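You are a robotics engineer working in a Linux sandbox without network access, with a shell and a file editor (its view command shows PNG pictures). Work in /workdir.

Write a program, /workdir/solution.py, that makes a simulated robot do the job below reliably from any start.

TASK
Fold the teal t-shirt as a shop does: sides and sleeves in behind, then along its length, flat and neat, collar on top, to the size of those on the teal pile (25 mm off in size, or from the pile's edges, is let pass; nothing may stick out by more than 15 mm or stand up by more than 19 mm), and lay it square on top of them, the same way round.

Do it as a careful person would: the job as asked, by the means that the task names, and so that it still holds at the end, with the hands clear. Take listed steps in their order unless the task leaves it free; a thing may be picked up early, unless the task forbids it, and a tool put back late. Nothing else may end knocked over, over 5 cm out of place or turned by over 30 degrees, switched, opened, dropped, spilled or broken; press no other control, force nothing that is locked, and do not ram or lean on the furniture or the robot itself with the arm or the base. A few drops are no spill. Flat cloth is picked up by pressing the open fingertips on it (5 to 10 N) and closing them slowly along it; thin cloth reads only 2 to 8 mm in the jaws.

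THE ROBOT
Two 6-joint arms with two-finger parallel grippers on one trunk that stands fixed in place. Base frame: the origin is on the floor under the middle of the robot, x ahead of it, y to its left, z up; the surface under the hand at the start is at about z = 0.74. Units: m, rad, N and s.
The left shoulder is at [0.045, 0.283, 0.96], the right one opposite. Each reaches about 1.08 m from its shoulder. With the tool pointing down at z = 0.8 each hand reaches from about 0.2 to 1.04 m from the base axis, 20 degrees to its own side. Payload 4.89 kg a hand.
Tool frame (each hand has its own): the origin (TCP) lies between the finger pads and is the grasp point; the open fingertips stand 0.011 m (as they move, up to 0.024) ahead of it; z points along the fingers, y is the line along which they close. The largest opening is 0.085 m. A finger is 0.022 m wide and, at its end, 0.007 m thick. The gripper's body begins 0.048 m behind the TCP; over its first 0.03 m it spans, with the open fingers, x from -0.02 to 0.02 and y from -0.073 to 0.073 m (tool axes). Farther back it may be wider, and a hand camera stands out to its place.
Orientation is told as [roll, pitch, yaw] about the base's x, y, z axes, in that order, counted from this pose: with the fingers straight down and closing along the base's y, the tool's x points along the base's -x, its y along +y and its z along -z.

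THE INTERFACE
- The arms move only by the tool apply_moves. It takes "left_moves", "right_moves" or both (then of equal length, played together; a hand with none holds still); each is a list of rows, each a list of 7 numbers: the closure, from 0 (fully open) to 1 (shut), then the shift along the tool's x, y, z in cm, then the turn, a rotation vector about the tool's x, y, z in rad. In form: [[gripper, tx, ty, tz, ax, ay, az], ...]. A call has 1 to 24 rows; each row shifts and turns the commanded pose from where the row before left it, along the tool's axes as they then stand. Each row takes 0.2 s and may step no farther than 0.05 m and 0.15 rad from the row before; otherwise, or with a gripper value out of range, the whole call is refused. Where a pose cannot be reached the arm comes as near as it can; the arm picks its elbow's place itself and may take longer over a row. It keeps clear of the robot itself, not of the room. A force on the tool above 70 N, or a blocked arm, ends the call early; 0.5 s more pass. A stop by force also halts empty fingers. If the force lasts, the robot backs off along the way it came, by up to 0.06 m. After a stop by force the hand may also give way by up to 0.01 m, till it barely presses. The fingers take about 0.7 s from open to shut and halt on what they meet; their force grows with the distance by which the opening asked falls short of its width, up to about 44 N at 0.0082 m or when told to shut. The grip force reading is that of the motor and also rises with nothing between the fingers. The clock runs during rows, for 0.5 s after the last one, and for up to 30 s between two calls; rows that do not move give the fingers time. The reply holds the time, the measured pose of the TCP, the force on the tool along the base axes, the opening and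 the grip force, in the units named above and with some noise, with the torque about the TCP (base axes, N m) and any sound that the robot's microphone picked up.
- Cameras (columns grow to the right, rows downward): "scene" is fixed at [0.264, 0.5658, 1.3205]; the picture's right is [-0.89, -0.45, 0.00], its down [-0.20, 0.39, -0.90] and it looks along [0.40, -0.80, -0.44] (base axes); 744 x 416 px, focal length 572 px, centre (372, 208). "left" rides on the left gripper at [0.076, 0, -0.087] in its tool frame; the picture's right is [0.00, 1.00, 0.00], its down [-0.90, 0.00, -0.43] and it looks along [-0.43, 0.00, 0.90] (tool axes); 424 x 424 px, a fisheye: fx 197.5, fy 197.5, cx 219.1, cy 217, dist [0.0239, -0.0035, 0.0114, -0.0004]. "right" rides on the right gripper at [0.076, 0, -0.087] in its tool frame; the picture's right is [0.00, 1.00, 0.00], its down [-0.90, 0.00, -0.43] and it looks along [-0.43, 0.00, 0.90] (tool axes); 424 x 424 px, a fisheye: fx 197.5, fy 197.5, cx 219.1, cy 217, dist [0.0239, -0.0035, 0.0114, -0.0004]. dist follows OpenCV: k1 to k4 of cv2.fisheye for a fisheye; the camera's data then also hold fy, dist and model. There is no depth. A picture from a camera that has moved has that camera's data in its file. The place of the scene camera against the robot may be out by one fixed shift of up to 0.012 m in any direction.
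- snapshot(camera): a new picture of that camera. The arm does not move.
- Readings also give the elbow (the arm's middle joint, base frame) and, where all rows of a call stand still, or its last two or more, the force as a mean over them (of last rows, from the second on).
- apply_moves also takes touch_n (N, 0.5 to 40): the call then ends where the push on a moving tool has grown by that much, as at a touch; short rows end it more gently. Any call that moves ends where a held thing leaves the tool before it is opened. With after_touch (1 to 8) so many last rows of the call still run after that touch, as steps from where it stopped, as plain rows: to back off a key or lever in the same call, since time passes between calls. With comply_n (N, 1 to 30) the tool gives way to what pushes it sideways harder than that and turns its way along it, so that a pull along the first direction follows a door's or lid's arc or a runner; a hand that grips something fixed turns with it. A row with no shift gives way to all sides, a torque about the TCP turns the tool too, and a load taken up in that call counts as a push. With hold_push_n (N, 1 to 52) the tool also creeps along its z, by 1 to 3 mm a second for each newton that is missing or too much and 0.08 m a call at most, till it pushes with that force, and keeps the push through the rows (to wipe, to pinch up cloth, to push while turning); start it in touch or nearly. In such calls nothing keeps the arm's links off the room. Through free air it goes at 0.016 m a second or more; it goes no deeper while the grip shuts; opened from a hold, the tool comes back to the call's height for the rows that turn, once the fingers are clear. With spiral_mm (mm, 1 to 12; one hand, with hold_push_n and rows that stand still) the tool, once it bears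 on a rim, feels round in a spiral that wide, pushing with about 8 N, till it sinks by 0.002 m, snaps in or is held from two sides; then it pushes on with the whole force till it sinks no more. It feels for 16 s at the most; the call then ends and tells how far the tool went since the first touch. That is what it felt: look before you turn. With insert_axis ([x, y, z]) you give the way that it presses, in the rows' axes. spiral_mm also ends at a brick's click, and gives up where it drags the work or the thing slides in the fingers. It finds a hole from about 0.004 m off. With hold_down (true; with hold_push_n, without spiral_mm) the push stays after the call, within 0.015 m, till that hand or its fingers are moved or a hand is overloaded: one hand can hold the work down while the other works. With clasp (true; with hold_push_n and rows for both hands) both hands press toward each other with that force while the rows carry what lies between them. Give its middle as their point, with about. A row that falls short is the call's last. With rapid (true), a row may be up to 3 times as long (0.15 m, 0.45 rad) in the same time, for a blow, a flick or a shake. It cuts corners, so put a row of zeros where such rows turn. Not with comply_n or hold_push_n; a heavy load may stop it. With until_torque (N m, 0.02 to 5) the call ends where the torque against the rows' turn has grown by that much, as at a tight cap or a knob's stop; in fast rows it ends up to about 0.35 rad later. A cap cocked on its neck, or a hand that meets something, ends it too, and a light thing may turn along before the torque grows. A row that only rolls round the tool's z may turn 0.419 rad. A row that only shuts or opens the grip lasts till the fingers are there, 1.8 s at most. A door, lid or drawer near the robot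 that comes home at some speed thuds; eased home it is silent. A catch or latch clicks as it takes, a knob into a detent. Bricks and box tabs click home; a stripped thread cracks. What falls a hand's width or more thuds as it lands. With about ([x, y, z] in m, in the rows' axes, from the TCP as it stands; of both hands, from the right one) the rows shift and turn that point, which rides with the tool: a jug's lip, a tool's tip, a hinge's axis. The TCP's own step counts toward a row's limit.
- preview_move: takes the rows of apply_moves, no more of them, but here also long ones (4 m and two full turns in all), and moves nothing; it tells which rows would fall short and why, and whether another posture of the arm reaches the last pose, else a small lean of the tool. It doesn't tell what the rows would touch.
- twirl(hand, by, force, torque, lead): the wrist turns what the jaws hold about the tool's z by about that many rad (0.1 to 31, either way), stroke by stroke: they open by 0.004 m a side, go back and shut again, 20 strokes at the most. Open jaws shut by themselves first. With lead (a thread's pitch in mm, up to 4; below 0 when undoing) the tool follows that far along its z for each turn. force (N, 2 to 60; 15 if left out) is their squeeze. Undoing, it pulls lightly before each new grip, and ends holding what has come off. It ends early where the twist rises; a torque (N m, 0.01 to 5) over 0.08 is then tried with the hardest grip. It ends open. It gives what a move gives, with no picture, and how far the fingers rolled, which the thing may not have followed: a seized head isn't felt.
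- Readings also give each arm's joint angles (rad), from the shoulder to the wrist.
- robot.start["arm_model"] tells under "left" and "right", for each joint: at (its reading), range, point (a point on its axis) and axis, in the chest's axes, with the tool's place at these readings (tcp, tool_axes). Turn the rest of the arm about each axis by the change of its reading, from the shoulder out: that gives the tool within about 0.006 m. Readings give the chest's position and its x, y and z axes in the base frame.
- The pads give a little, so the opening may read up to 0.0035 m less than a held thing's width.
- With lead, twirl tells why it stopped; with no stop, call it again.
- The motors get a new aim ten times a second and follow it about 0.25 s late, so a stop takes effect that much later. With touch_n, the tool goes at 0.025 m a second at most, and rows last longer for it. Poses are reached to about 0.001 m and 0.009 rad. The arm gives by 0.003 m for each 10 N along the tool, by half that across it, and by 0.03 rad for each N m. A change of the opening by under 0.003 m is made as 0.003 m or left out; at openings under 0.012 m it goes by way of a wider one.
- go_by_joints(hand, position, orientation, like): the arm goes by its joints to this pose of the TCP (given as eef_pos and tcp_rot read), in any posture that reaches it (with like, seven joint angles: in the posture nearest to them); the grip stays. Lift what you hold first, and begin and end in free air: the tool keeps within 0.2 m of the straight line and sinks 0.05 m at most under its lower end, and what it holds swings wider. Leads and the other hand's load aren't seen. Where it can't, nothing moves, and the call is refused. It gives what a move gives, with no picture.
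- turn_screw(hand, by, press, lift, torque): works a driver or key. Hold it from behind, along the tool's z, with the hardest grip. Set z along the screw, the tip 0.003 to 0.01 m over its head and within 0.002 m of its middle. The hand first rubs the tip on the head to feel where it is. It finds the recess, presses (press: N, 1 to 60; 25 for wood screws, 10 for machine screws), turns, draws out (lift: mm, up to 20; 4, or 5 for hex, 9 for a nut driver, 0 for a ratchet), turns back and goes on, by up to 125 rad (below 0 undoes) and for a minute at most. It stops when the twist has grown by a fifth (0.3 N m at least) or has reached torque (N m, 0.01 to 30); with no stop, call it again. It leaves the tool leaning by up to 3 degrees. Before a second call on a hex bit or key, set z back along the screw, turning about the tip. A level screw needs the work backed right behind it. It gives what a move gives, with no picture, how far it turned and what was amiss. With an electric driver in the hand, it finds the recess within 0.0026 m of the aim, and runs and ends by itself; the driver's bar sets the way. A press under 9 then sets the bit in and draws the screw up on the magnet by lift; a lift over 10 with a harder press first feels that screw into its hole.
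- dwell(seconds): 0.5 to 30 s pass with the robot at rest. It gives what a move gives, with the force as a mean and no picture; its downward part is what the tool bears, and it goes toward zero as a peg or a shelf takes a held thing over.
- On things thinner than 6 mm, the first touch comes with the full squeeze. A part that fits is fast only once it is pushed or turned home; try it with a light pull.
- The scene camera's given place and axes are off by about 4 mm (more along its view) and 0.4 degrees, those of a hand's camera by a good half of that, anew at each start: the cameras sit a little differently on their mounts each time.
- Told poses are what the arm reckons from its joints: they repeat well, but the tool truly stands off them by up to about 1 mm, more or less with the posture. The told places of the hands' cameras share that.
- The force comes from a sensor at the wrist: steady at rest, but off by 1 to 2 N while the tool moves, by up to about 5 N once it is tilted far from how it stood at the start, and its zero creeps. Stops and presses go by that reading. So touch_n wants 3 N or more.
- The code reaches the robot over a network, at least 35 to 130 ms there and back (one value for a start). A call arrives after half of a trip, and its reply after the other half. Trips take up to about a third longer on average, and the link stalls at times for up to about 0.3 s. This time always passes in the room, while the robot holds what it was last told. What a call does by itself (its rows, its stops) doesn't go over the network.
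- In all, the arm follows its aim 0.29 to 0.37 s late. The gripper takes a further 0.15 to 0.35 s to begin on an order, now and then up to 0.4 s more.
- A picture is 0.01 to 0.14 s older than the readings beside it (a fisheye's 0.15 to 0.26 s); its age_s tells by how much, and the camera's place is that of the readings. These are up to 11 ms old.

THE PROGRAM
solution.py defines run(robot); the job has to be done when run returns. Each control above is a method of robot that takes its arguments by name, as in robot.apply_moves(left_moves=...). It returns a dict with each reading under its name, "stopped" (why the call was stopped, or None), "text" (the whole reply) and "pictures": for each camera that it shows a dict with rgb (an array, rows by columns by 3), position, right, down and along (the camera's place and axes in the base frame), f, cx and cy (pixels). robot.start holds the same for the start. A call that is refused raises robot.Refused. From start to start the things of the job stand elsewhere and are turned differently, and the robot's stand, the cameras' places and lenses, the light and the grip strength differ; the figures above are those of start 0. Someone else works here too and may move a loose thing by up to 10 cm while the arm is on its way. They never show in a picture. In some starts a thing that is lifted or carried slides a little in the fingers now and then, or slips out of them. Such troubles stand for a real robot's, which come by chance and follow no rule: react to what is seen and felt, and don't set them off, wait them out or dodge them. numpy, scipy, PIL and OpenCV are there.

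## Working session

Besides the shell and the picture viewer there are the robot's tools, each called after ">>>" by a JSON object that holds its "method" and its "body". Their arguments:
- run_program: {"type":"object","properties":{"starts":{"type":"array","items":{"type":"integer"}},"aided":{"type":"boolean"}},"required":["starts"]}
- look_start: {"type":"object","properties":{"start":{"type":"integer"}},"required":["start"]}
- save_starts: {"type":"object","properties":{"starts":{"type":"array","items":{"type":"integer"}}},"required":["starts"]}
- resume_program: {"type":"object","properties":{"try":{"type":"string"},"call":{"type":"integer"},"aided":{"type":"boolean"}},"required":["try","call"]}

Start 0 reads:
time_s: 0.0
left_eef_pos: [0.6285, 0.2222, 1.0278]
left_tcp_rot: [0.0, 0.0, 0.0]
left_force: [0.0, 0.0, 0.0]
left_moment: [0.0, 0.0, 0.0]
left_finger_gap: 0.0853
left_grasp_force: 0.1
left_joint angles: [0.11, 0.257, 0.0, 1.574, 1.833, 1.571, 0.11]
left_elbow: [0.167, 0.4007, 1.3711]
right_eef_pos: [0.5748, -0.2219, 1.024]
right_tcp_rot: [0.0, 0.0, 0.0]
right_force: [0.0, 0.0, 0.0]
right_moment: [0.0, 0.0, 0.0]
right_finger_gap: 0.0853
right_grasp_force: 0.1
right_joint angles: [0.122, 0.143, 0.0, 1.724, 1.868, 1.571, 0.122]
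right_elbow: [0.1193, -0.406, 1.3811]
chest position: [-0.0, 0.0001, 0.96]
chest axes: [[1.0, -0.0002, 0.0], [0.0002, 1.0, 0.0], [0.0, 0.0, 1.0]]
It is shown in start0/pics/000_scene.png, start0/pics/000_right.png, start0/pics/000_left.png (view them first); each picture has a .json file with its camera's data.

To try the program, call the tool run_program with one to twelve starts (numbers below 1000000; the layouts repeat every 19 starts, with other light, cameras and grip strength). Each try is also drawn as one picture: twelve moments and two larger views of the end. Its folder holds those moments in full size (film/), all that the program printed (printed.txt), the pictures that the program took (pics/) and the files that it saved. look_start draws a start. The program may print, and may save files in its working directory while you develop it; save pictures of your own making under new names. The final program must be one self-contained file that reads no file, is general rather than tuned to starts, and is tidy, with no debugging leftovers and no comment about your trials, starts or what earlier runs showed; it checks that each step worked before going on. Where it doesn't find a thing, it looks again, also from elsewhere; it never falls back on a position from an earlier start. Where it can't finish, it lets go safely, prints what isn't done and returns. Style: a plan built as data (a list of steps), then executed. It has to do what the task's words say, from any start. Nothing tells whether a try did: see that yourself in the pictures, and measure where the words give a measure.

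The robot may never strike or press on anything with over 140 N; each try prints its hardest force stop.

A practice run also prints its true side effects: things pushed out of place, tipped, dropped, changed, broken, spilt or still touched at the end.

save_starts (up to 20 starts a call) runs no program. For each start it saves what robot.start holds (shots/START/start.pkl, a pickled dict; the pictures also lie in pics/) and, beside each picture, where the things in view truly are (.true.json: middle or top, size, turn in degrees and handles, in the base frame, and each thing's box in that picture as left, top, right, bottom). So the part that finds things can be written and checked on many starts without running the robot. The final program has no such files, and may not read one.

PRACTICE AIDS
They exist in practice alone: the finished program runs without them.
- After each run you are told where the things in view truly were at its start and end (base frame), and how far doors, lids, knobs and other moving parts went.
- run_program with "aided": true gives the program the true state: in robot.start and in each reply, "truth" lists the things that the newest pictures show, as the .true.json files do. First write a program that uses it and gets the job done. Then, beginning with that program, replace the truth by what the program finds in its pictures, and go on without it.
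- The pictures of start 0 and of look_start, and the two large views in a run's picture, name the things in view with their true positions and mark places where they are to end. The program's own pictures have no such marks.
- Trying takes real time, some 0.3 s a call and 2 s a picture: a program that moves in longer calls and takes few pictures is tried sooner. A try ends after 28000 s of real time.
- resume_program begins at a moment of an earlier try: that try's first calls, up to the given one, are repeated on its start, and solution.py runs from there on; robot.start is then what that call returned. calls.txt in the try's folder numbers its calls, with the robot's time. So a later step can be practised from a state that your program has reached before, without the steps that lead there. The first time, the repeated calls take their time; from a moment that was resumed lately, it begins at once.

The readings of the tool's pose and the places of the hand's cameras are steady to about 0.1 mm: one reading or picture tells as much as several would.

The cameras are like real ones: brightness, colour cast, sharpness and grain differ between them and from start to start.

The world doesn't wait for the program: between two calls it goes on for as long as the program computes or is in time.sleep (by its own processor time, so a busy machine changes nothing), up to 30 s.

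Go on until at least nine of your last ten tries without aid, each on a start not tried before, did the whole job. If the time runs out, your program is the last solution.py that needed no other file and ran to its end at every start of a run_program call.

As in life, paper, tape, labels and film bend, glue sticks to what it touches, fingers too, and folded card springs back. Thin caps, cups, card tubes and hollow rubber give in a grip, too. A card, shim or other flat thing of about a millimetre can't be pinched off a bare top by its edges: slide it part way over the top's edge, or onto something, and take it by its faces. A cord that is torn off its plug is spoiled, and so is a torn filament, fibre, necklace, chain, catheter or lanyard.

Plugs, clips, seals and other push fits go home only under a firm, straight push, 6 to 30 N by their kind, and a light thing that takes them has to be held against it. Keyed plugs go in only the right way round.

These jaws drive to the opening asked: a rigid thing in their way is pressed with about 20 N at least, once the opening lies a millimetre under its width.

```bash
cd /workdir; ls -laR . | head -50; cat start0/pics/*.json; nproc; free -g; python3 -c "import cv2, numpy, scipy; print(cv2.__version__, numpy.__version__, scipy.__version__)"
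```

```text
.:
total 16
drwxr-xr-x  4 agent agent 4096 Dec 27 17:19 .
drwxr-xr-x 22 root  root  4096 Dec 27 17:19 ..
drwxr-xr-x  2 agent agent 4096 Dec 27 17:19 pics
drwxr-xr-x  3 agent agent 4096 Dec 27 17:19 start0

./pics:
total 8
drwxr-xr-x 2 agent agent 4096 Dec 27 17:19 .
drwxr-xr-x 4 agent agent 4096 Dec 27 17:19 ..

./start0:
total 12
drwxr-xr-x 3 agent agent 4096 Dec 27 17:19 .
drwxr-xr-x 4 agent agent 4096 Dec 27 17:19 ..
drwxr-xr-x 2 agent agent 4096 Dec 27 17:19 pics

./start0/pics:
total 864
drwxr-xr-x 2 agent agent   4096 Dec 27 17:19 .
drwxr-xr-x 3 agent agent   4096 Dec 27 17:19 ..
-rw-r--r-- 1 agent agent    271 Jan  1  1970 000_left.json
-rw-r--r-- 1 agent agent 223249 Jan  1  1970 000_left.png
-rw-r--r-- 1 agent agent    273 Jan  1  1970 000_right.json
-rw-r--r-- 1 agent agent 215374 Jan  1  1970 000_right.png
-rw-r--r-- 1 agent agent    198 Jan  1  1970 000_scene.json
-rw-r--r-- 1 agent agent 420523 Jan  1  1970 000_scene.png
{"position": [0.554, 0.2221, 1.1146], "right": [0.0013, 1.0, 0.0008], "down": [0.9031, -0.0014, 0.4294], "along": [0.4294, 0.0001, -0.9031], "f": 197.5, "cx": 219.1, "cy": 217.0, "fy": 197.5, "dist": [0.0239, -0.0035, 0.0114, -0.0004], "model": "fisheye", "age_s": 0.211}{"position": [0.4982, -0.2218, 1.1105], "right": [0.0012, 1.0, 0.0009], "down": [0.9034, -0.0015, 0.4288], "along": [0.4288, 0.0002, -0.9034], "f": 197.5, "cx": 219.1, "cy": 217.0, "fy": 197.5, "dist": [0.0239, -0.0035, 0.0114, -0.0004], "model": "fisheye", "age_s": 0.201}{"position": [0.264, 0.5658, 1.3205], "right": [-0.8924, -0.4513, 0.0], "down": [-0.1996, 0.3947, -0.8969], "along": [0.4047, -0.8003, -0.4423], "f": 571.5, "cx": 372.0, "cy": 208.0, "age_s": 0.033}2
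               total        used        free      shared  buff/cache   available
Mem:               3           0           3           0           0           3
Swap:              0           0           0
4.12.0 2.3.5 1.16.1
```

View /workdir/start0/pics/000_scene.png

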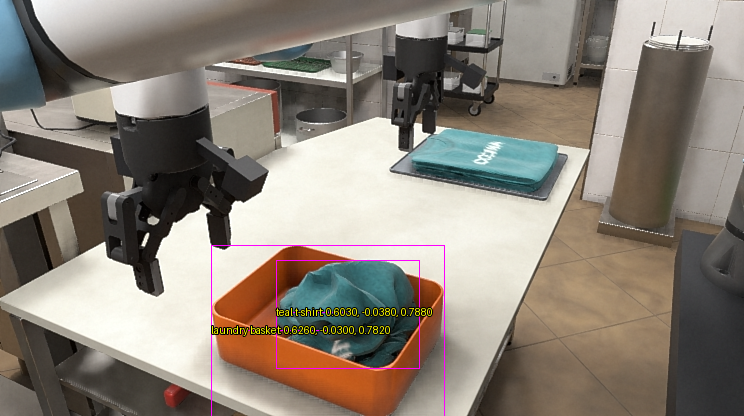

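View /workdir/start0/pics/000_right.png

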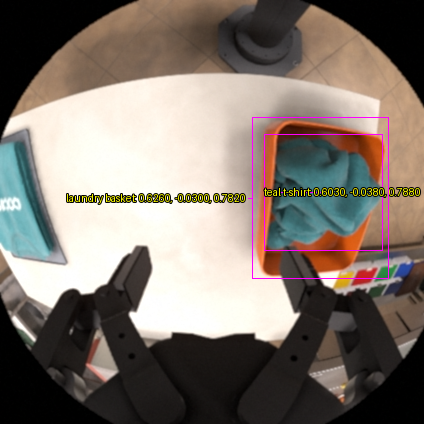

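View /workdir/start0/pics/000_left.png

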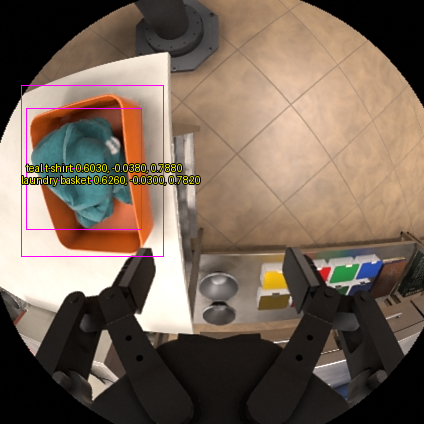

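>>> {"method": "save_starts", "body": {"starts": [0,1,2,3,4,5,6,7,8,9,10,11,12,13,14,15,16,17,18]}}

```text
shots/0: start.pkl, pics/000_scene.true.json, pics/000_right.true.json, pics/000_left.true.json
shots/1: start.pkl, pics/000_scene.true.json, pics/000_right.true.json, pics/000_left.true.json
shots/2: start.pkl, pics/000_scene.true.json, pics/000_right.true.json, pics/000_left.true.json
shots/3: start.pkl, pics/000_scene.true.json, pics/000_right.true.json, pics/000_left.true.json
shots/4: start.pkl, pics/000_scene.true.json, pics/000_right.true.json, pics/000_left.true.json
shots/5: start.pkl, pics/000_scene.true.json, pics/000_right.true.json, pics/000_left.true.json
shots/6: start.pkl, pics/000_scene.true.json, pics/000_right.true.json, pics/000_left.true.json
shots/7: start.pkl, pics/000_scene.true.json, pics/000_right.true.json, pics/000_left.true.json
shots/8: start.pkl, pics/000_scene.true.json, pics/000_right.true.json, pics/000_left.true.json
shots/9: start.pkl, pics/000_scene.true.json, pics/000_right.true.json, pics/000_left.true.json
shots/10: start.pkl, pics/000_scene.true.json, pics/000_right.true.json, pics/000_left.true.json
shots/11: start.pkl, pics/000_scene.true.json, pics/000_right.true.json, pics/000_left.true.json
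shots/12: start.pkl, pics/000_scene.true.json, pics/000_right.true.json, pics/000_left.true.json
shots/13: start.pkl, pics/000_scene.true.json, pics/000_right.true.json, pics/000_left.true.json
shots/14: start.pkl, pics/000_scene.true.json, pics/000_right.true.json, pics/000_left.true.json
shots/15: start.pkl, pics/000_scene.true.json, pics/000_right.true.json, pics/000_left.true.json
shots/16: start.pkl, pics/000_scene.true.json, pics/000_right.true.json, pics/000_left.true.json
shots/17: start.pkl, pics/000_scene.true.json, pics/000_right.true.json, pics/000_left.true.json
shots/18: start.pkl, pics/000_scene.true.json, pics/000_right.true.json, pics/000_left.true.json
```

```bash
cd /workdir; ls shots/0 shots/0/pics; cat shots/0/pics/*.true.json; python3 -c "
import pickle
s=pickle.load(open('shots/0/start.pkl','rb'))
for k,v in s.items():
    if k=='pictures':
        for c,p in v.items(): print(c,{a:(b if a!='rgb' else b.shape) for a,b in p.items()})
    else: print(k,':',v)
"; pip list 2>/dev/null; which gcc g++ cc clang
```

```text
shots/0:
pics
start.pkl

shots/0/pics:
000_left.json
000_left.png
000_left.true.json
000_right.json
000_right.png
000_right.true.json
000_scene.json
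000_scene.png
000_scene.true.json
{"time_s": 0.0, "things": [{"name": "teal t-shirt", "centre": [0.603, -0.038, 0.788], "corners": [[0.752, -0.101, 0.752], [0.705, 0.047, 0.746], [0.527, 0.025, 0.805], [0.533, -0.129, 0.747]], "top_z": 0.888, "own_corners": [[0.612, -0.132, 0.748], [0.584, -0.027, 0.746], [0.734, -0.118, 0.756], [0.544, -0.108, 0.745]], "lies_open": 0.12, "neck": [0.636, 0.073, 0.748], "box": [26, 108, 141, 229]}, {"name": "laundry basket", "centre": [0.626, -0.03, 0.782], "size": [0.22, 0.29, 0.085], "yaw": -90.0, "tilt": 0, "foot_top_z": [0.74, 0.825], "box": [21, 85, 163, 256]}]}{"time_s": 0.0, "things": [{"name": "teal t-shirt", "centre": [0.603, -0.038, 0.788], "corners": [[0.752, -0.101, 0.752], [0.705, 0.047, 0.746], [0.527, 0.025, 0.805], [0.533, -0.129, 0.747]], "top_z": 0.888, "own_corners": [[0.612, -0.132, 0.748], [0.584, -0.027, 0.746], [0.734, -0.118, 0.756], [0.544, -0.108, 0.745]], "lies_open": 0.12, "neck": [0.636, 0.073, 0.748], "box": [264, 134, 382, 250]}, {"name": "laundry basket", "centre": [0.626, -0.03, 0.782], "size": [0.22, 0.29, 0.085], "yaw": -90.0, "tilt": 0, "foot_top_z": [0.74, 0.825], "box": [252, 117, 388, 278]}]}{"time_s": 0.0, "things": [{"name": "teal t-shirt", "centre": [0.603, -0.038, 0.788], "corners": [[0.752, -0.101, 0.752], [0.705, 0.047, 0.746], [0.527, 0.025, 0.805], [0.533, -0.129, 0.747]], "top_z": 0.888, "own_corners": [[0.612, -0.132, 0.748], [0.584, -0.027, 0.746], [0.734, -0.118, 0.756], [0.544, -0.108, 0.745]], "lies_open": 0.12, "neck": [0.636, 0.073, 0.748], "box": [276, 260, 419, 368]}, {"name": "laundry basket", "centre": [0.626, -0.03, 0.782], "size": [0.22, 0.29, 0.085], "yaw": -90.0, "tilt": 0, "foot_top_z": [0.74, 0.825], "box": [211, 245, 444, 416]}]}stopped : None
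text : time_s: 0.0
left_eef_pos: [0.6285, 0.2222, 1.0278]
left_tcp_rot: [0.0, 0.0, 0.0]
left_force: [0.0, 0.0, 0.0]
left_moment: [0.0, 0.0, 0.0]
left_finger_gap: 0.0853
left_grasp_force: 0.1
left_joint angles: [0.11, 0.257, 0.0, 1.574, 1.833, 1.571, 0.11]
left_elbow: [0.167, 0.4007, 1.3711]
right_eef_pos: [0.5748, -0.2219, 1.024]
right_tcp_rot: [0.0, 0.0, 0.0]
right_force: [0.0, 0.0, 0.0]
right_moment: [0.0, 0.0, 0.0]
right_finger_gap: 0.0853
right_grasp_force: 0.1
right_joint angles: [0.122, 0.143, 0.0, 1.724, 1.868, 1.571, 0.122]
right_elbow: [0.1193, -0.406, 1.3811]
chest position: [-0.0, 0.0001, 0.96]
chest axes: [[1.0, -0.0002, 0.0], [0.0002, 1.0, 0.0], [0.0, 0.0, 1.0]]
time_s : 0.0
left_eef_pos : [0.6285, 0.2222, 1.0278]
left_tcp_rot : [0.0, 0.0, 0.0]
left_force : [0.0, 0.0, 0.0]
left_moment : [0.0, 0.0, 0.0]
left_finger_gap : 0.0853
left_grasp_force : 0.1
left_joint angles : [0.11, 0.257, 0.0, 1.574, 1.833, 1.571, 0.11]
left_elbow : [0.167, 0.4007, 1.3711]
right_eef_pos : [0.5748, -0.2219, 1.024]
right_tcp_rot : [0.0, 0.0, 0.0]
right_force : [0.0, 0.0, 0.0]
right_moment : [0.0, 0.0, 0.0]
right_finger_gap : 0.0853
right_grasp_force : 0.1
right_joint angles : [0.122, 0.143, 0.0, 1.724, 1.868, 1.571, 0.122]
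right_elbow : [0.1193, -0.406, 1.3811]
chest position : [-0.0, 0.0001, 0.96]
chest axes : [[1.0, -0.0002, 0.0], [0.0002, 1.0, 0.0], [0.0, 0.0, 1.0]]
scene {'position': array([0.264 , 0.5658, 1.3205]), 'right': array([-0.8924, -0.4513,  0.    ]), 'down': array([-0.1996,  0.3947, -0.8969]), 'along': array([ 0.4047, -0.8003, -0.4423]), 'f': 571.5, 'cx': 372.0, 'cy': 208.0, 'age_s': 0.033, 'rgb': (416, 744, 3)}
right {'position': array([ 0.4982, -0.2218,  1.1105]), 'right': array([1.2e-03, 1.0e+00, 9.0e-04]), 'down': array([ 0.9034, -0.0015,  0.4288]), 'along': array([ 4.288e-01,  2.000e-04, -9.034e-01]), 'f': 197.5, 'cx': 219.1, 'cy': 217.0, 'fy': 197.5, 'dist': array([ 0.0239, -0.0035,  0.0114, -0.0004]), 'model': 'fisheye', 'age_s': 0.201, 'rgb': (424, 424, 3)}
left {'position': array([0.554 , 0.2221, 1.1146]), 'right': array([1.3e-03, 1.0e+00, 8.0e-04]), 'down': array([ 0.9031, -0.0014,  0.4294]), 'along': array([ 4.294e-01,  1.000e-04, -9.031e-01]), 'f': 197.5, 'cx': 219.1, 'cy': 217.0, 'fy': 197.5, 'dist': array([ 0.0239, -0.0035,  0.0114, -0.0004]), 'model': 'fisheye', 'age_s': 0.211, 'rgb': (424, 424, 3)}
arm_model : {'left': {'at': [0.1103, 0.25691, 0.0, 1.57481, 1.8319, 1.57097, 0.1103], 'range': [[-2.96706, 2.96706], [-1.65806, 1.95477], [0.0, 0.0], [0.03491, 2.86234], [-1.15192, 4.76475], [-2.96706, 2.96706], [-3.05433, 3.05433]], 'point': [[0.06, 0.42, 0.0], [0.0448, 0.2828, 0.0], [0.0448, 0.2828, 0.0], [0.1665, 0.4011, 0.4111], [0.543, 0.3594, 0.3099], [0.529, 0.2332, 0.3099], [0.6284, 0.2222, 0.2099]], 'axis': [[0.0, 0.0, -1.0], [0.1101, 0.9939, 0.0], [0.0, 0.0, 0.0], [0.1101, 0.9939, 0.0], [-0.1101, -0.9939, 0.0], [0.9939, -0.1101, 0.0001], [-0.0002, -0.0002, 1.0]], 'slides': [False, False, False, False, False, False, False], 'tcp': [0.6284, 0.2222, 0.0679],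 'tool_axes': [[-1.0, 0.0001, -0.0002], [0.0001, 1.0, 0.0002], [0.0002, 0.0002, -1.0]]}, 'right': {'at': [0.122, 0.14277, 0.0, 1.72491, 1.86733, 1.57062, 0.122], 'range': [[-2.96706, 2.96706], [-1.65806, 1.95477], [0.0, 0.0], [0.03491, 2.86234], [-1.15192, 4.76475], [-2.96706, 2.96706], [-3.05433, 3.05433]], 'point': [[0.06, -0.42, 0.0], [0.0432, -0.283, 0.0], [0.0432, -0.283, 0.0], [0.1192, -0.4057, 0.4207], [0.4912, -0.3601, 0.306], [0.4758, -0.234, 0.306], [0.575, -0.2218, 0.2059]], 'axis': [[0.0, 0.0, 1.0], [-0.1217, 0.9926, 0.0], [0.0, 0.0, 0.0], [-0.1217, 0.9926, 0.0], [0.1217, -0.9926, 0.0], [-0.9926, -0.1217, 0.0004], [-0.0004, 0.0002, -1.0]], 'slides': [False, False, False, False, False, False, False], 'tcp': [0.5749, -0.2218, 0.0639], 'tool_axes': [[-1.0, -0.0001, 0.0004], [-0.0001, 1.0, 0.0002], [-0.0004, 0.0002, -1.0]]}}which: no gcc in (/usr/local/sbin:/usr/local/bin:/usr/sbin:/usr/bin:/sbin:/bin)
which: no g++ in (/usr/local/sbin:/usr/local/bin:/usr/sbin:/usr/bin:/sbin:/bin)
which: no cc in (/usr/local/sbin:/usr/local/bin:/usr/sbin:/usr/bin:/sbin:/bin)
which: no clang in (/usr/local/sbin:/usr/local/bin:/usr/sbin:/usr/bin:/sbin:/bin)
```

```bash
cd /workdir; mkdir -p tmp; python3 -c "
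import pickle,cv2,numpy as np
ims=[]
for i in range(19):
    s=pickle.load(open(f'shots/{i}/start.pkl','rb'))
    im=s['pictures']['scene']['rgb'][:,:,::-1].copy()
    cv2.putText(im,str(i),(5,30),0,1,(0,0,255),2)
    ims.append(im)
ims.append(ims[0]*0)
for k in range(0,20,6):
    sub=ims[k:k+6]
    while len(sub)<6: sub.append(ims[-1])
    cv2.imwrite(f'tmp/m{k//6}.png',np.vstack([np.hstack(sub[j:j+2]) for j in (0,2,4)]))
"
for i in $(seq 0 18); do echo $i; cat shots/$i/pics/000_scene.true.json | tr -d '\n ' ; echo; done
```

```text
0
{"time_s":0.0,"things":[{"name":"tealt-shirt","centre":[0.603,-0.038,0.788],"corners":[[0.752,-0.101,0.752],[0.705,0.047,0.746],[0.527,0.025,0.805],[0.533,-0.129,0.747]],"top_z":0.888,"own_corners":[[0.612,-0.132,0.748],[0.584,-0.027,0.746],[0.734,-0.118,0.756],[0.544,-0.108,0.745]],"lies_open":0.12,"neck":[0.636,0.073,0.748],"box":[276,260,419,368]},{"name":"laundrybasket","centre":[0.626,-0.03,0.782],"size":[0.22,0.29,0.085],"yaw":-90.0,"tilt":0,"foot_top_z":[0.74,0.825],"box":[211,245,444,416]}]}
1
{"time_s":0.0,"things":[{"name":"tealt-shirt","centre":[0.601,-0.038,0.788],"corners":[[0.756,-0.083,0.751],[0.661,0.079,0.754],[0.518,0.016,0.805],[0.542,-0.137,0.747]],"top_z":0.888,"own_corners":[[0.621,-0.131,0.748],[0.581,-0.03,0.745],[0.74,-0.102,0.756],[0.55,-0.114,0.745]],"lies_open":0.12,"neck":[0.62,0.076,0.748],"box":[313,252,445,346]},{"name":"laundrybasket","centre":[0.623,-0.028,0.782],"size":[0.22,0.29,0.085],"yaw":-83.0,"tilt":0,"foot_top_z":[0.74,0.825],"box":[276,250,489,401]}]}
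2
{"time_s":0.0,"things":[{"name":"tealt-shirt","centre":[0.535,-0.02,0.788],"corners":[[0.684,-0.084,0.751],[0.637,0.064,0.746],[0.459,0.044,0.805],[0.464,-0.111,0.747]],"top_z":0.888,"own_corners":[[0.543,-0.114,0.748],[0.516,-0.009,0.746],[0.665,-0.101,0.756],[0.475,-0.089,0.745]],"lies_open":0.12,"neck":[0.568,0.091,0.748],"box":[314,263,481,416]},{"name":"laundrybasket","centre":[0.558,-0.012,0.782],"size":[0.22,0.29,0.085],"yaw":-90.0,"tilt":0,"foot_top_z":[0.74,0.825],"box":[293,245,533,416]}]}
3
{"time_s":0.0,"things":[{"name":"tealt-shirt","centre":[0.602,-0.025,0.788],"corners":[[0.715,0.043,0.746],[0.537,0.049,0.805],[0.518,-0.104,0.747],[0.74,-0.11,0.751]],"top_z":0.888,"own_corners":[[0.597,-0.119,0.748],[0.585,-0.012,0.746],[0.719,-0.124,0.756],[0.533,-0.085,0.745]],"lies_open":0.12,"neck":[0.652,0.08,0.748],"box":[229,272,399,416]},{"name":"laundrybasket","centre":[0.626,-0.02,0.782],"size":[0.22,0.29,0.085],"yaw":-99.0,"tilt":0,"foot_top_z":[0.74,0.825],"box":[187,258,420,416]}]}
4
{"time_s":0.0,"things":[{"name":"tealt-shirt","centre":[0.558,-0.039,0.788],"corners":[[0.709,-0.097,0.751],[0.656,0.049,0.746],[0.48,0.022,0.805],[0.49,-0.132,0.747]],"top_z":0.888,"own_corners":[[0.57,-0.133,0.748],[0.539,-0.029,0.746],[0.691,-0.114,0.756],[0.501,-0.111,0.745]],"lies_open":0.12,"neck":[0.587,0.073,0.748],"box":[308,272,487,416]},{"name":"laundrybasket","centre":[0.58,-0.03,0.782],"size":[0.22,0.29,0.085],"yaw":-88.0,"tilt":0,"foot_top_z":[0.74,0.825],"box":[283,253,516,416]}]}
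5
{"time_s":0.0,"things":[{"name":"tealt-shirt","centre":[0.595,-0.037,0.788],"corners":[[0.745,-0.097,0.751],[0.666,0.074,0.754],[0.518,0.025,0.805],[0.526,-0.129,0.747]],"top_z":0.888,"own_corners":[[0.606,-0.131,0.748],[0.576,-0.027,0.746],[0.727,-0.114,0.756],[0.537,-0.108,0.745]],"lies_open":0.12,"neck":[0.625,0.075,0.748],"box":[358,275,518,416]},{"name":"laundrybasket","centre":[0.617,-0.028,0.782],"size":[0.22,0.29,0.085],"yaw":-89.0,"tilt":0,"foot_top_z":[0.74,0.825],"box":[350,262,547,416]}]}
6
{"time_s":0.0,"things":[{"name":"tealt-shirt","centre":[0.599,-0.021,0.788],"corners":[[0.753,-0.072,0.751],[0.693,0.072,0.746],[0.518,0.036,0.805],[0.536,-0.118,0.747]],"top_z":0.888,"own_corners":[[0.615,-0.115,0.748],[0.579,-0.012,0.746],[0.736,-0.09,0.756],[0.545,-0.096,0.745]],"lies_open":0.12,"neck":[0.622,0.092,0.748],"box":[331,268,515,416]},{"name":"laundrybasket","centre":[0.621,-0.011,0.782],"size":[0.22,0.29,0.085],"yaw":-85.0,"tilt":0,"foot_top_z":[0.74,0.825],"box":[312,250,573,416]}]}
7
{"time_s":0.0,"things":[{"name":"tealt-shirt","centre":[0.545,-0.04,0.788],"corners":[[0.696,-0.095,0.751],[0.641,0.05,0.746],[0.465,0.02,0.805],[0.479,-0.134,0.747]],"top_z":0.888,"own_corners":[[0.558,-0.133,0.748],[0.525,-0.03,0.746],[0.679,-0.112,0.756],[0.489,-0.112,0.745]],"lies_open":0.12,"neck":[0.571,0.073,0.748],"box":[263,269,416,390]},{"name":"laundrybasket","centre":[0.567,-0.03,0.782],"size":[0.22,0.29,0.085],"yaw":-87.0,"tilt":0,"foot_top_z":[0.74,0.825],"box":[211,232,441,416]}]}
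8
{"time_s":0.0,"things":[{"name":"tealt-shirt","centre":[0.585,-0.038,0.788],"corners":[[0.738,-0.09,0.751],[0.65,0.076,0.754],[0.505,0.02,0.805],[0.521,-0.133,0.747]],"top_z":0.888,"own_corners":[[0.6,-0.131,0.748],[0.565,-0.028,0.746],[0.721,-0.108,0.756],[0.53,-0.111,0.745]],"lies_open":0.12,"neck":[0.61,0.075,0.748],"box":[277,248,412,345]},{"name":"laundrybasket","centre":[0.607,-0.028,0.782],"size":[0.22,0.29,0.085],"yaw":-86.0,"tilt":0,"foot_top_z":[0.74,0.825],"box":[242,237,444,391]}]}
9
{"time_s":0.0,"things":[{"name":"tealt-shirt","centre":[0.546,-0.011,0.788],"corners":[[0.692,-0.081,0.752],[0.651,0.068,0.746],[0.473,0.056,0.805],[0.471,-0.099,0.747]],"top_z":0.888,"own_corners":[[0.55,-0.106,0.748],[0.528,0.0,0.746],[0.673,-0.097,0.756],[0.483,-0.078,0.745]],"lies_open":0.12,"neck":[0.584,0.098,0.748],"box":[320,263,512,416]},{"name":"laundrybasket","centre":[0.569,-0.004,0.782],"size":[0.22,0.29,0.085],"yaw":-93.0,"tilt":0,"foot_top_z":[0.74,0.825],"box":[303,256,567,416]}]}
10
{"time_s":0.0,"things":[{"name":"tealt-shirt","centre":[0.58,-0.017,0.788],"corners":[[0.729,-0.081,0.752],[0.682,0.067,0.746],[0.505,0.047,0.805],[0.509,-0.107,0.747]],"top_z":0.888,"own_corners":[[0.588,-0.111,0.748],[0.561,-0.006,0.746],[0.71,-0.097,0.756],[0.52,-0.086,0.745]],"lies_open":0.12,"neck":[0.613,0.094,0.748],"box":[324,276,467,416]},{"name":"laundrybasket","centre":[0.603,-0.009,0.782],"size":[0.22,0.29,0.085],"yaw":-90.0,"tilt":0,"foot_top_z":[0.74,0.825],"box":[306,260,479,416]}]}
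11
{"time_s":0.0,"things":[{"name":"tealt-shirt","centre":[0.599,-0.033,0.788],"corners":[[0.747,-0.099,0.751],[0.702,0.05,0.746],[0.524,0.031,0.805],[0.526,-0.123,0.747]],"top_z":0.888,"own_corners":[[0.606,-0.128,0.748],[0.58,-0.022,0.746],[0.728,-0.115,0.756],[0.538,-0.102,0.745]],"lies_open":0.12,"neck":[0.634,0.077,0.748],"box":[341,217,498,378]},{"name":"laundrybasket","centre":[0.622,-0.026,0.782],"size":[0.22,0.29,0.085],"yaw":-91.0,"tilt":0,"foot_top_z":[0.74,0.825],"box":[319,205,549,414]}]}
12
{"time_s":0.0,"things":[{"name":"tealt-shirt","centre":[0.594,-0.032,0.788],"corners":[[0.743,-0.094,0.751],[0.695,0.053,0.746],[0.518,0.031,0.805],[0.524,-0.124,0.747]],"top_z":0.888,"own_corners":[[0.604,-0.126,0.748],[0.575,-0.022,0.746],[0.725,-0.111,0.756],[0.535,-0.102,0.745]],"lies_open":0.12,"neck":[0.626,0.079,0.748],"box":[180,271,372,416]},{"name":"laundrybasket","centre":[0.617,-0.024,0.782],"size":[0.22,0.29,0.085],"yaw":-89.0,"tilt":0,"foot_top_z":[0.74,0.825],"box":[132,262,410,416]}]}
13
{"time_s":0.0,"things":[{"name":"tealt-shirt","centre":[0.588,-0.032,0.788],"corners":[[0.702,0.036,0.746],[0.523,0.043,0.805],[0.504,-0.11,0.747],[0.725,-0.118,0.752]],"top_z":0.888,"own_corners":[[0.581,-0.126,0.748],[0.571,-0.018,0.746],[0.704,-0.131,0.756],[0.518,-0.091,0.745]],"lies_open":0.12,"neck":[0.638,0.073,0.748],"box":[204,273,407,416]},{"name":"laundrybasket","centre":[0.612,-0.027,0.782],"size":[0.22,0.29,0.085],"yaw":-99.0,"tilt":0,"foot_top_z":[0.74,0.825],"box":[167,251,455,416]}]}
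14
{"time_s":0.0,"things":[{"name":"tealt-shirt","centre":[0.579,-0.039,0.788],"corners":[[0.731,-0.095,0.751],[0.676,0.05,0.746],[0.5,0.02,0.805],[0.513,-0.133,0.747]],"top_z":0.888,"own_corners":[[0.592,-0.133,0.748],[0.56,-0.029,0.746],[0.713,-0.112,0.756],[0.523,-0.112,0.745]],"lies_open":0.12,"neck":[0.607,0.073,0.748],"box":[357,249,468,381]},{"name":"laundrybasket","centre":[0.602,-0.03,0.782],"size":[0.22,0.29,0.085],"yaw":-87.0,"tilt":0,"foot_top_z":[0.74,0.825],"box":[350,236,490,398]}]}
15
{"time_s":0.0,"things":[{"name":"tealt-shirt","centre":[0.606,-0.032,0.788],"corners":[[0.716,0.041,0.746],[0.538,0.04,0.805],[0.526,-0.114,0.747],[0.747,-0.111,0.751]],"top_z":0.888,"own_corners":[[0.605,-0.126,0.748],[0.588,-0.019,0.746],[0.727,-0.125,0.756],[0.539,-0.094,0.745]],"lies_open":0.12,"neck":[0.651,0.075,0.748],"box":[304,256,431,335]},{"name":"laundrybasket","centre":[0.63,-0.026,0.782],"size":[0.22,0.29,0.085],"yaw":-96.0,"tilt":0,"foot_top_z":[0.74,0.825],"box":[274,267,486,391]}]}
16
{"time_s":0.0,"things":[{"name":"tealt-shirt","centre":[0.596,-0.017,0.788],"corners":[[0.748,-0.073,0.751],[0.694,0.073,0.746],[0.517,0.043,0.805],[0.53,-0.111,0.747]],"top_z":0.888,"own_corners":[[0.609,-0.11,0.748],[0.577,-0.007,0.746],[0.73,-0.09,0.756],[0.54,-0.089,0.745]],"lies_open":0.12,"neck":[0.624,0.096,0.748],"box":[308,258,451,359]},{"name":"laundrybasket","centre":[0.619,-0.007,0.782],"size":[0.22,0.29,0.085],"yaw":-87.0,"tilt":0,"foot_top_z":[0.74,0.825],"box":[267,256,487,416]}]}
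17
{"time_s":0.0,"things":[{"name":"tealt-shirt","centre":[0.601,-0.022,0.788],"corners":[[0.71,0.052,0.746],[0.532,0.049,0.805],[0.52,-0.105,0.747],[0.742,-0.1,0.752]],"top_z":0.888,"own_corners":[[0.599,-0.116,0.748],[0.583,-0.009,0.746],[0.722,-0.115,0.756],[0.534,-0.084,0.745]],"lies_open":0.12,"neck":[0.645,0.085,0.748],"box":[238,248,417,402]},{"name":"laundrybasket","centre":[0.624,-0.016,0.782],"size":[0.22,0.29,0.085],"yaw":-96.0,"tilt":0,"foot_top_z":[0.74,0.825],"box":[212,241,459,416]}]}
18
{"time_s":0.0,"things":[{"name":"tealt-shirt","centre":[0.565,-0.022,0.788],"corners":[[0.713,-0.089,0.751],[0.669,0.06,0.746],[0.491,0.043,0.805],[0.492,-0.112,0.747]],"top_z":0.888,"own_corners":[[0.572,-0.117,0.748],[0.547,-0.011,0.746],[0.694,-0.105,0.756],[0.504,-0.09,0.745]],"lies_open":0.12,"neck":[0.601,0.088,0.748],"box":[278,262,443,416]},{"name":"laundrybasket","centre":[0.588,-0.015,0.782],"size":[0.22,0.29,0.085],"yaw":-91.0,"tilt":0,"foot_top_z":[0.74,0.825],"box":[266,239,493,416]}]}
```

View /workdir/tmp/m0.png

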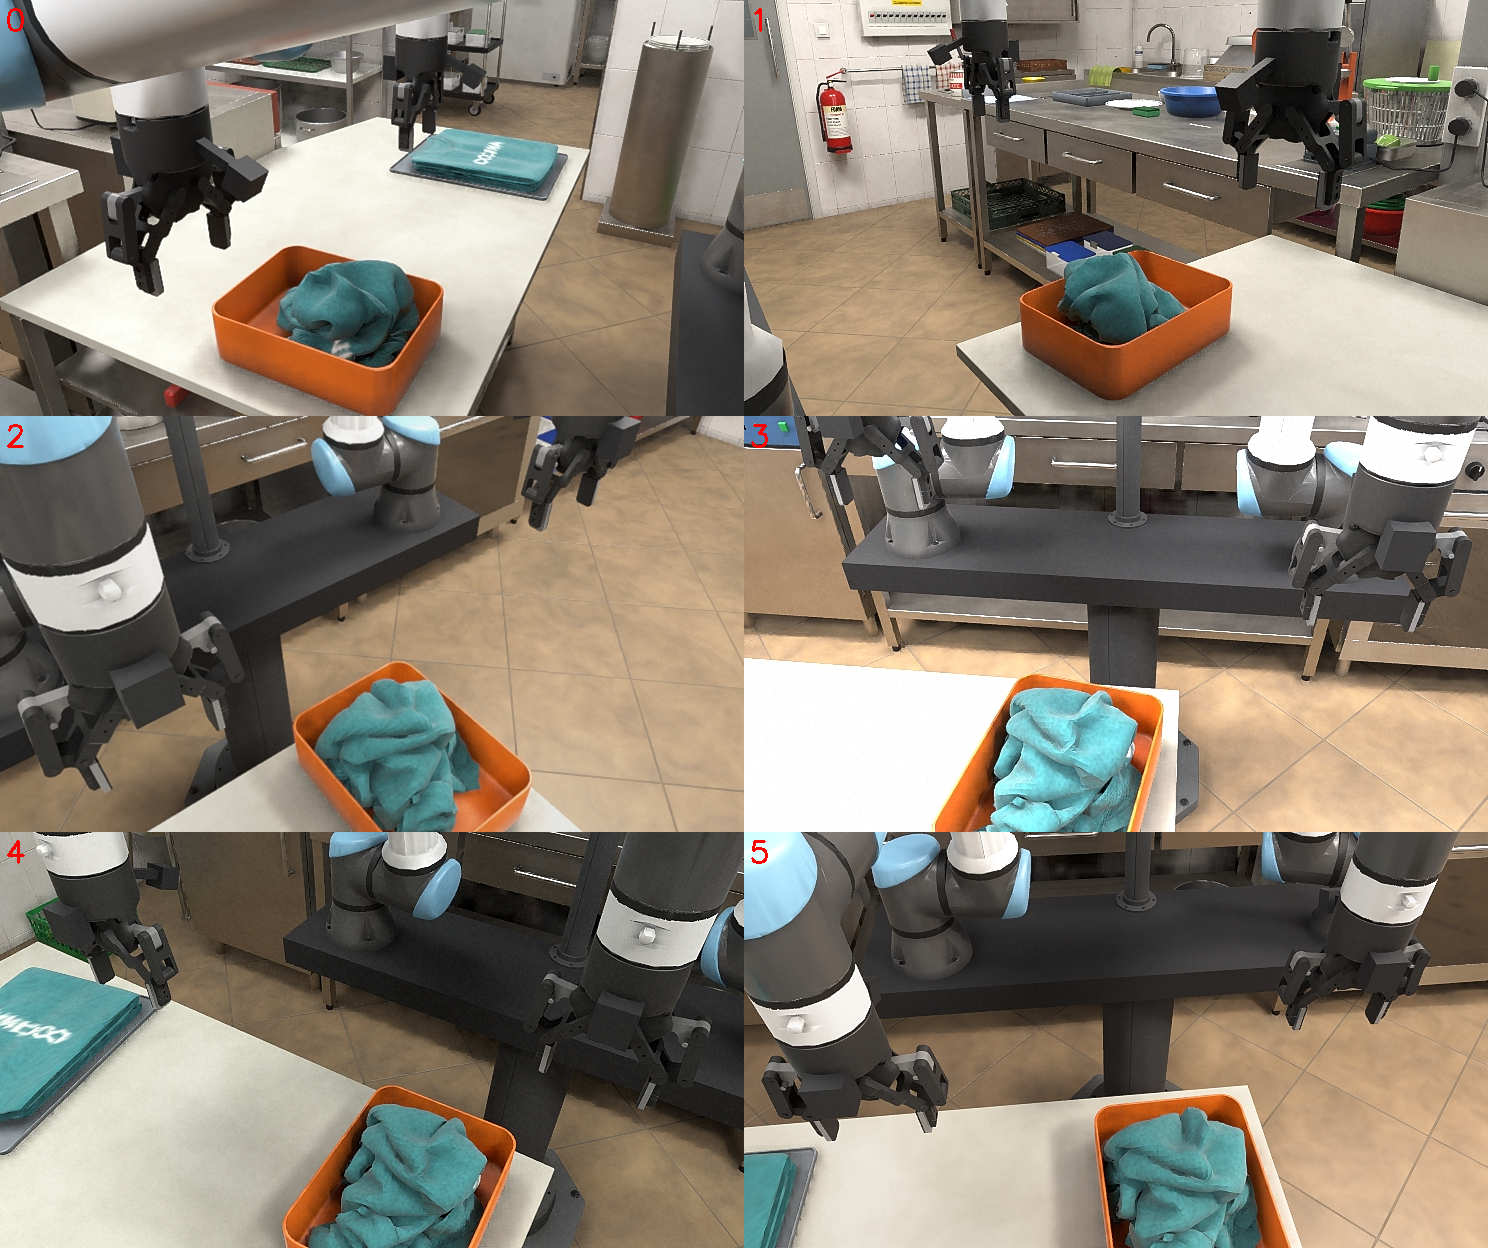

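View /workdir/tmp/m1.png

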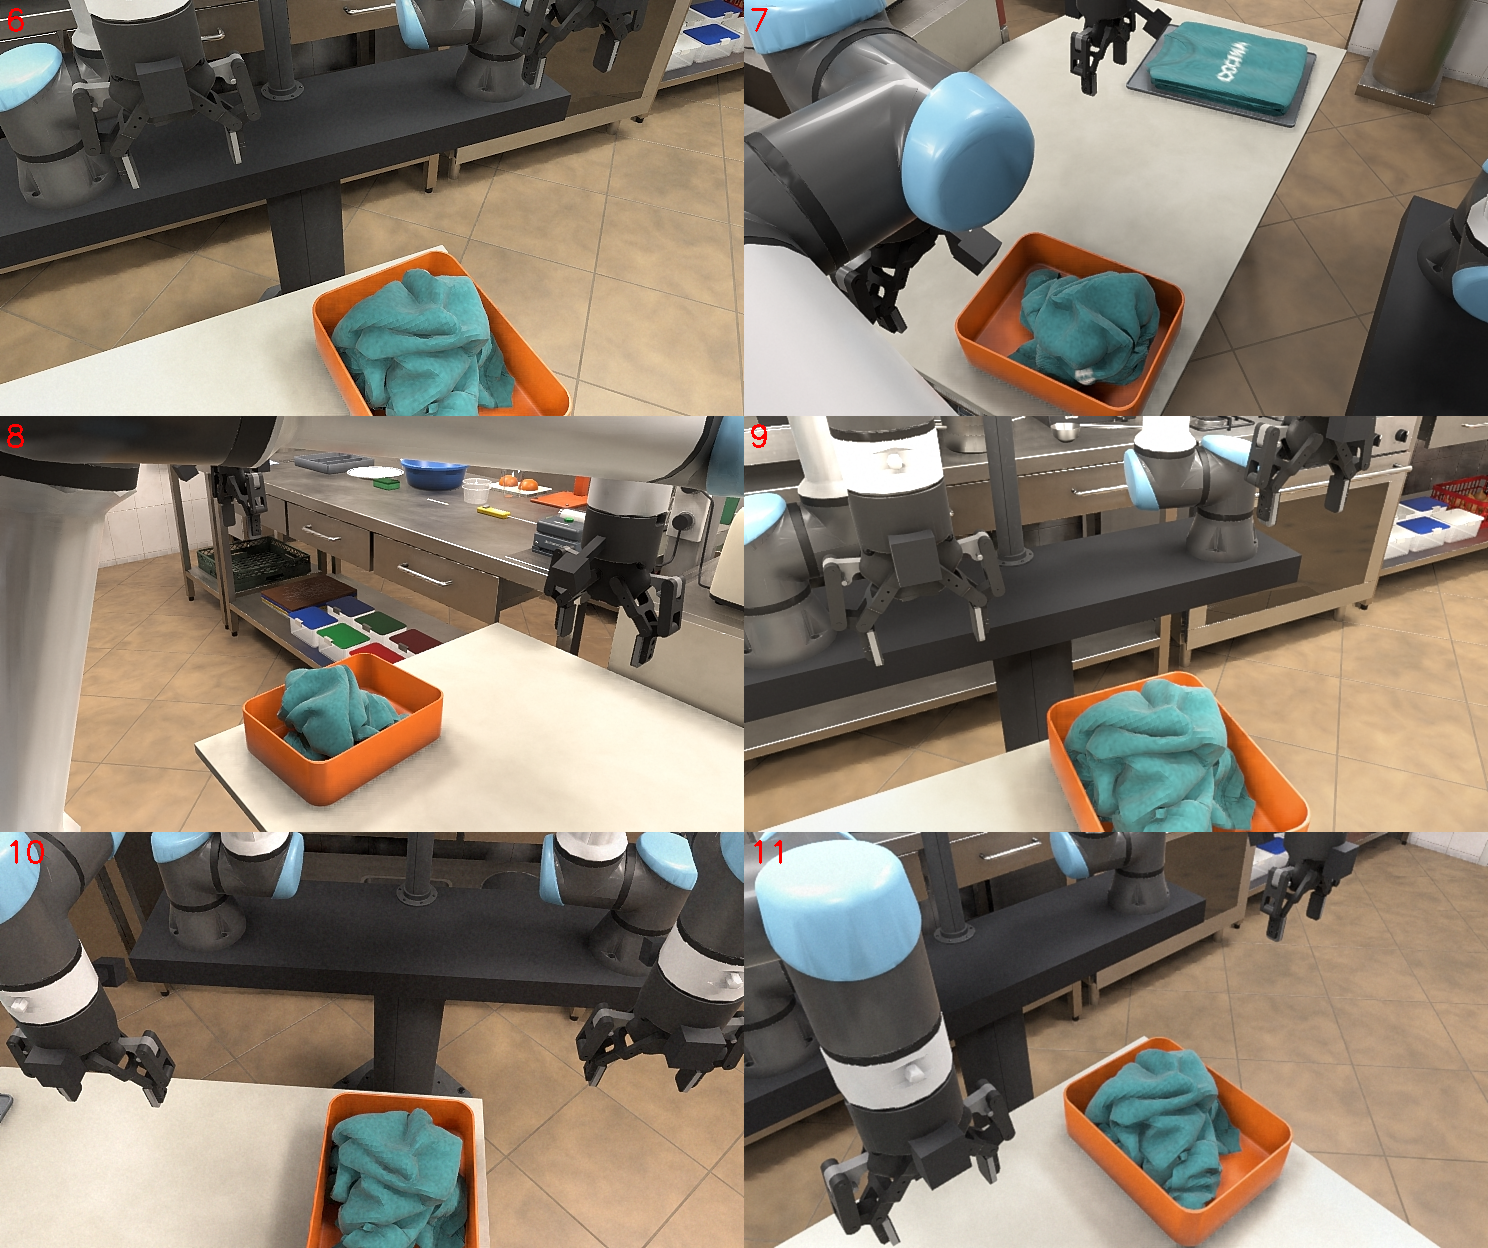

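View /workdir/tmp/m2.png

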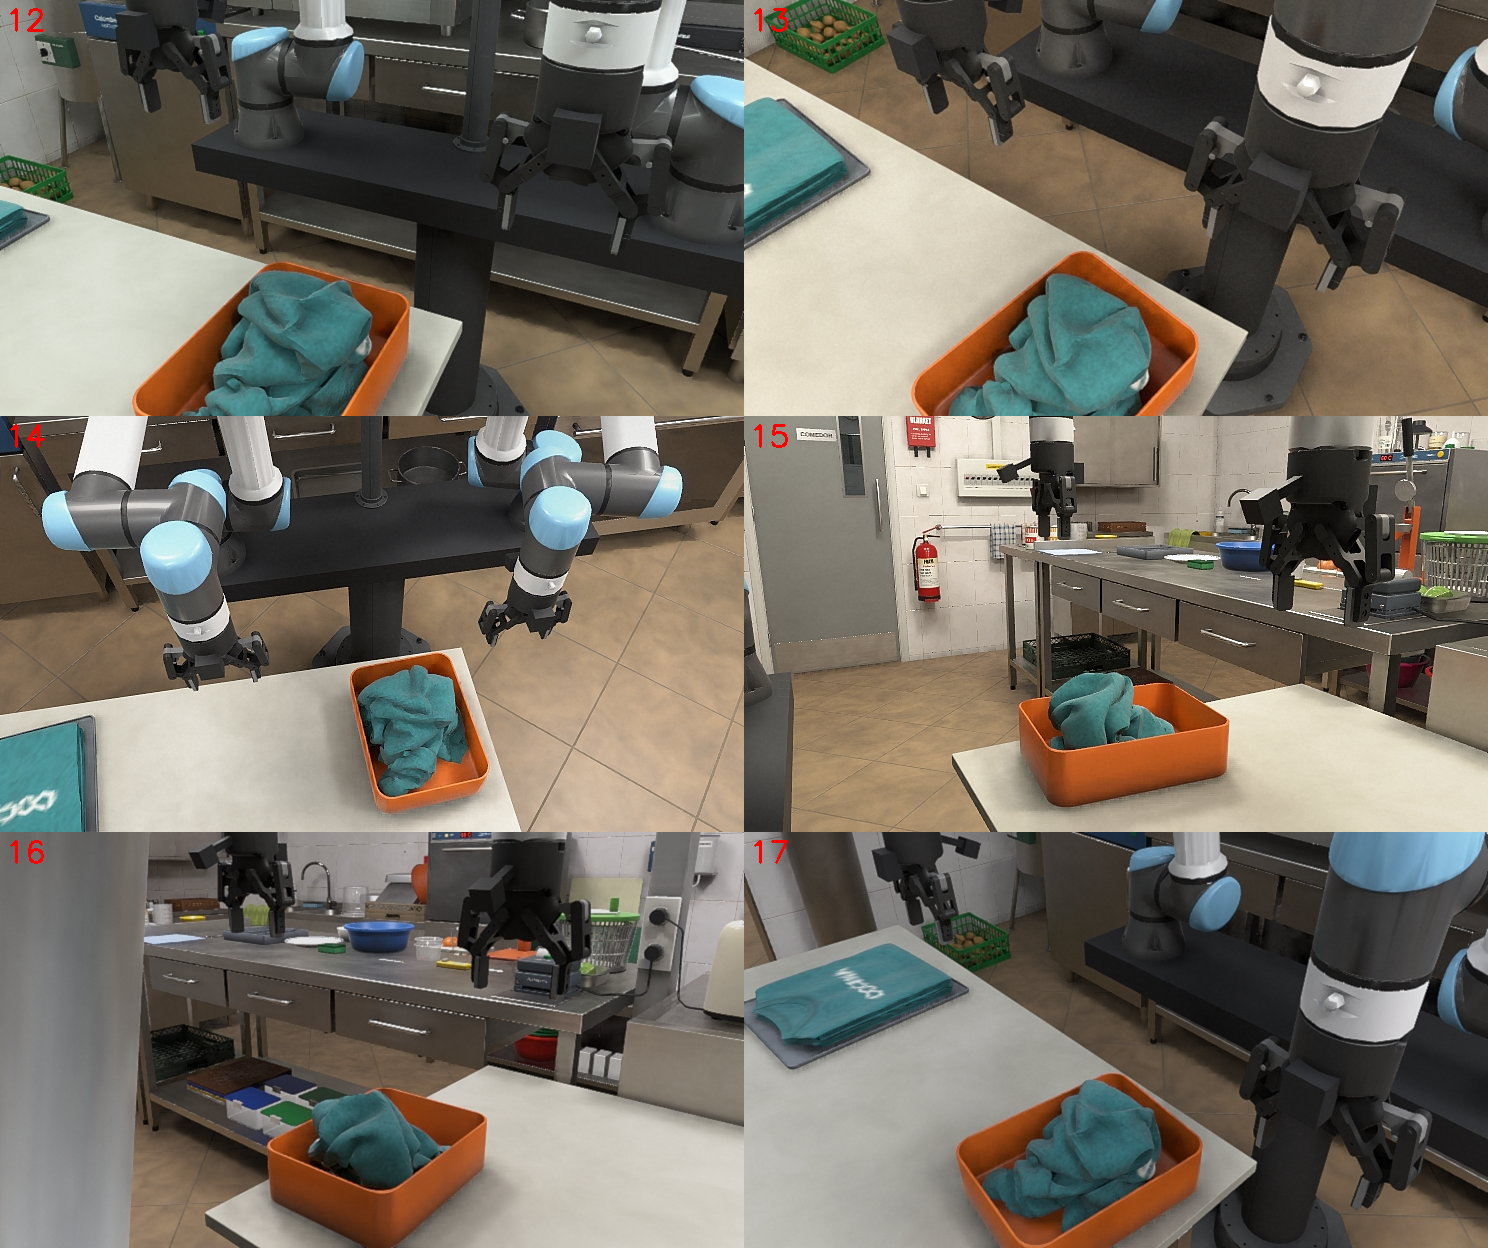

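```bash
cd /workdir; mkdir -p src; cat > src/base.py <<'EOF'
import numpy as np, cv2, pickle, time
from scipy.spatial.transform import Rotation as Rot
R0 = np.diag([-1., 1., -1.])
def rpy(r, p, y): return Rot.from_euler('xyz', [r, p, y]).as_matrix() @ R0
def down(yaw=0., pitch=0., roll=0.): return rpy(roll, pitch, yaw)
class Arms:
    def __init__(s, robot):
        s.robot = robot; s.last = robot.start; s.grip = {}
        s.pos = {}; s.rot = {}
        for h in ('left', 'right'):
            s.sync(h); s.grip[h] = 0. if s.last[h + '_finger_gap'] > 0.03 else 1.
    def sync(s, h):
        s.pos[h] = np.array(s.last[h + '_eef_pos']); s.rot[h] = rpy(*s.last[h + '_tcp_rot'])
    def rows(s, h, p, R, n, g=None):
        p0, Ra = s.pos[h], s.rot[h]
        rv = Rot.from_matrix(Ra.T @ R).as_rotvec()
        out = []
        for i in range(n):
            Ri = Ra @ Rot.from_rotvec(rv * i / n).as_matrix()
            out.append([s.grip[h] if g is None else g] + list(100 * Ri.T @ (p - p0) / n) + list(rv / n))
        return out
    def go(s, step=0.045, turn=0.14, **kw):
        tg = {h: kw.pop(h) for h in ('left', 'right') if h in kw}
        n = 1
        for h in tg:
            p, R = tg[h]
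            p = np.array(p, float); R = s.rot[h] if R is None else R
            tg[h] = (p, R)
            n = max(n, int(np.ceil(np.linalg.norm(p - s.pos[h]) / step)), int(np.ceil(Rot.from_matrix(s.rot[h].T @ R).magnitude() / turn)))
        rows = {h: s.rows(h, *tg[h], n) for h in tg}
        for i in range(0, n, 24):
            s.last = s.robot.apply_moves(**{h + '_moves': rows[h][i:i + 24] for h in tg}, **kw)
            if s.last['stopped']: break
        for h in tg: s.sync(h)
        return s.last
EOF
cat src/base.py > solution.py; cat >> solution.py <<'EOF'
def run(robot):
    a = Arms(robot); shots = []
    t=time.time()
    for p, R in [((0.6,-0.1,1.25), down(0,0.44)), ((0.6,-0.4,1.25), down(0,0.44)), ((0.6,-0.75,1.25), down(0,0.44)), ((0.62,-0.75,0.98), down(0,0.44))]:
        r = a.go(right=(p, R))
        print(r['text'], list(r.keys()), list(r['pictures'].keys()), time.time()-t)
        r = robot.snapshot(camera='right'); shots.append(r['pictures']['right'])
        print(r['text'], list(r.keys()), time.time()-t); print(r.get('truth'))
    pickle.dump(shots, open('shots.pkl', 'wb'))
    for x in (0.45,0.6,0.75,0.9):
        rows = a.rows('left', np.array([x,0,0.77]), down(), 1)
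        a2 = [[0,0,-4,0,0,0,0]]*20
        print(x, robot.preview_move(left_moves=rows+a2)['text'])
EOF
```

```text
(no output)
```

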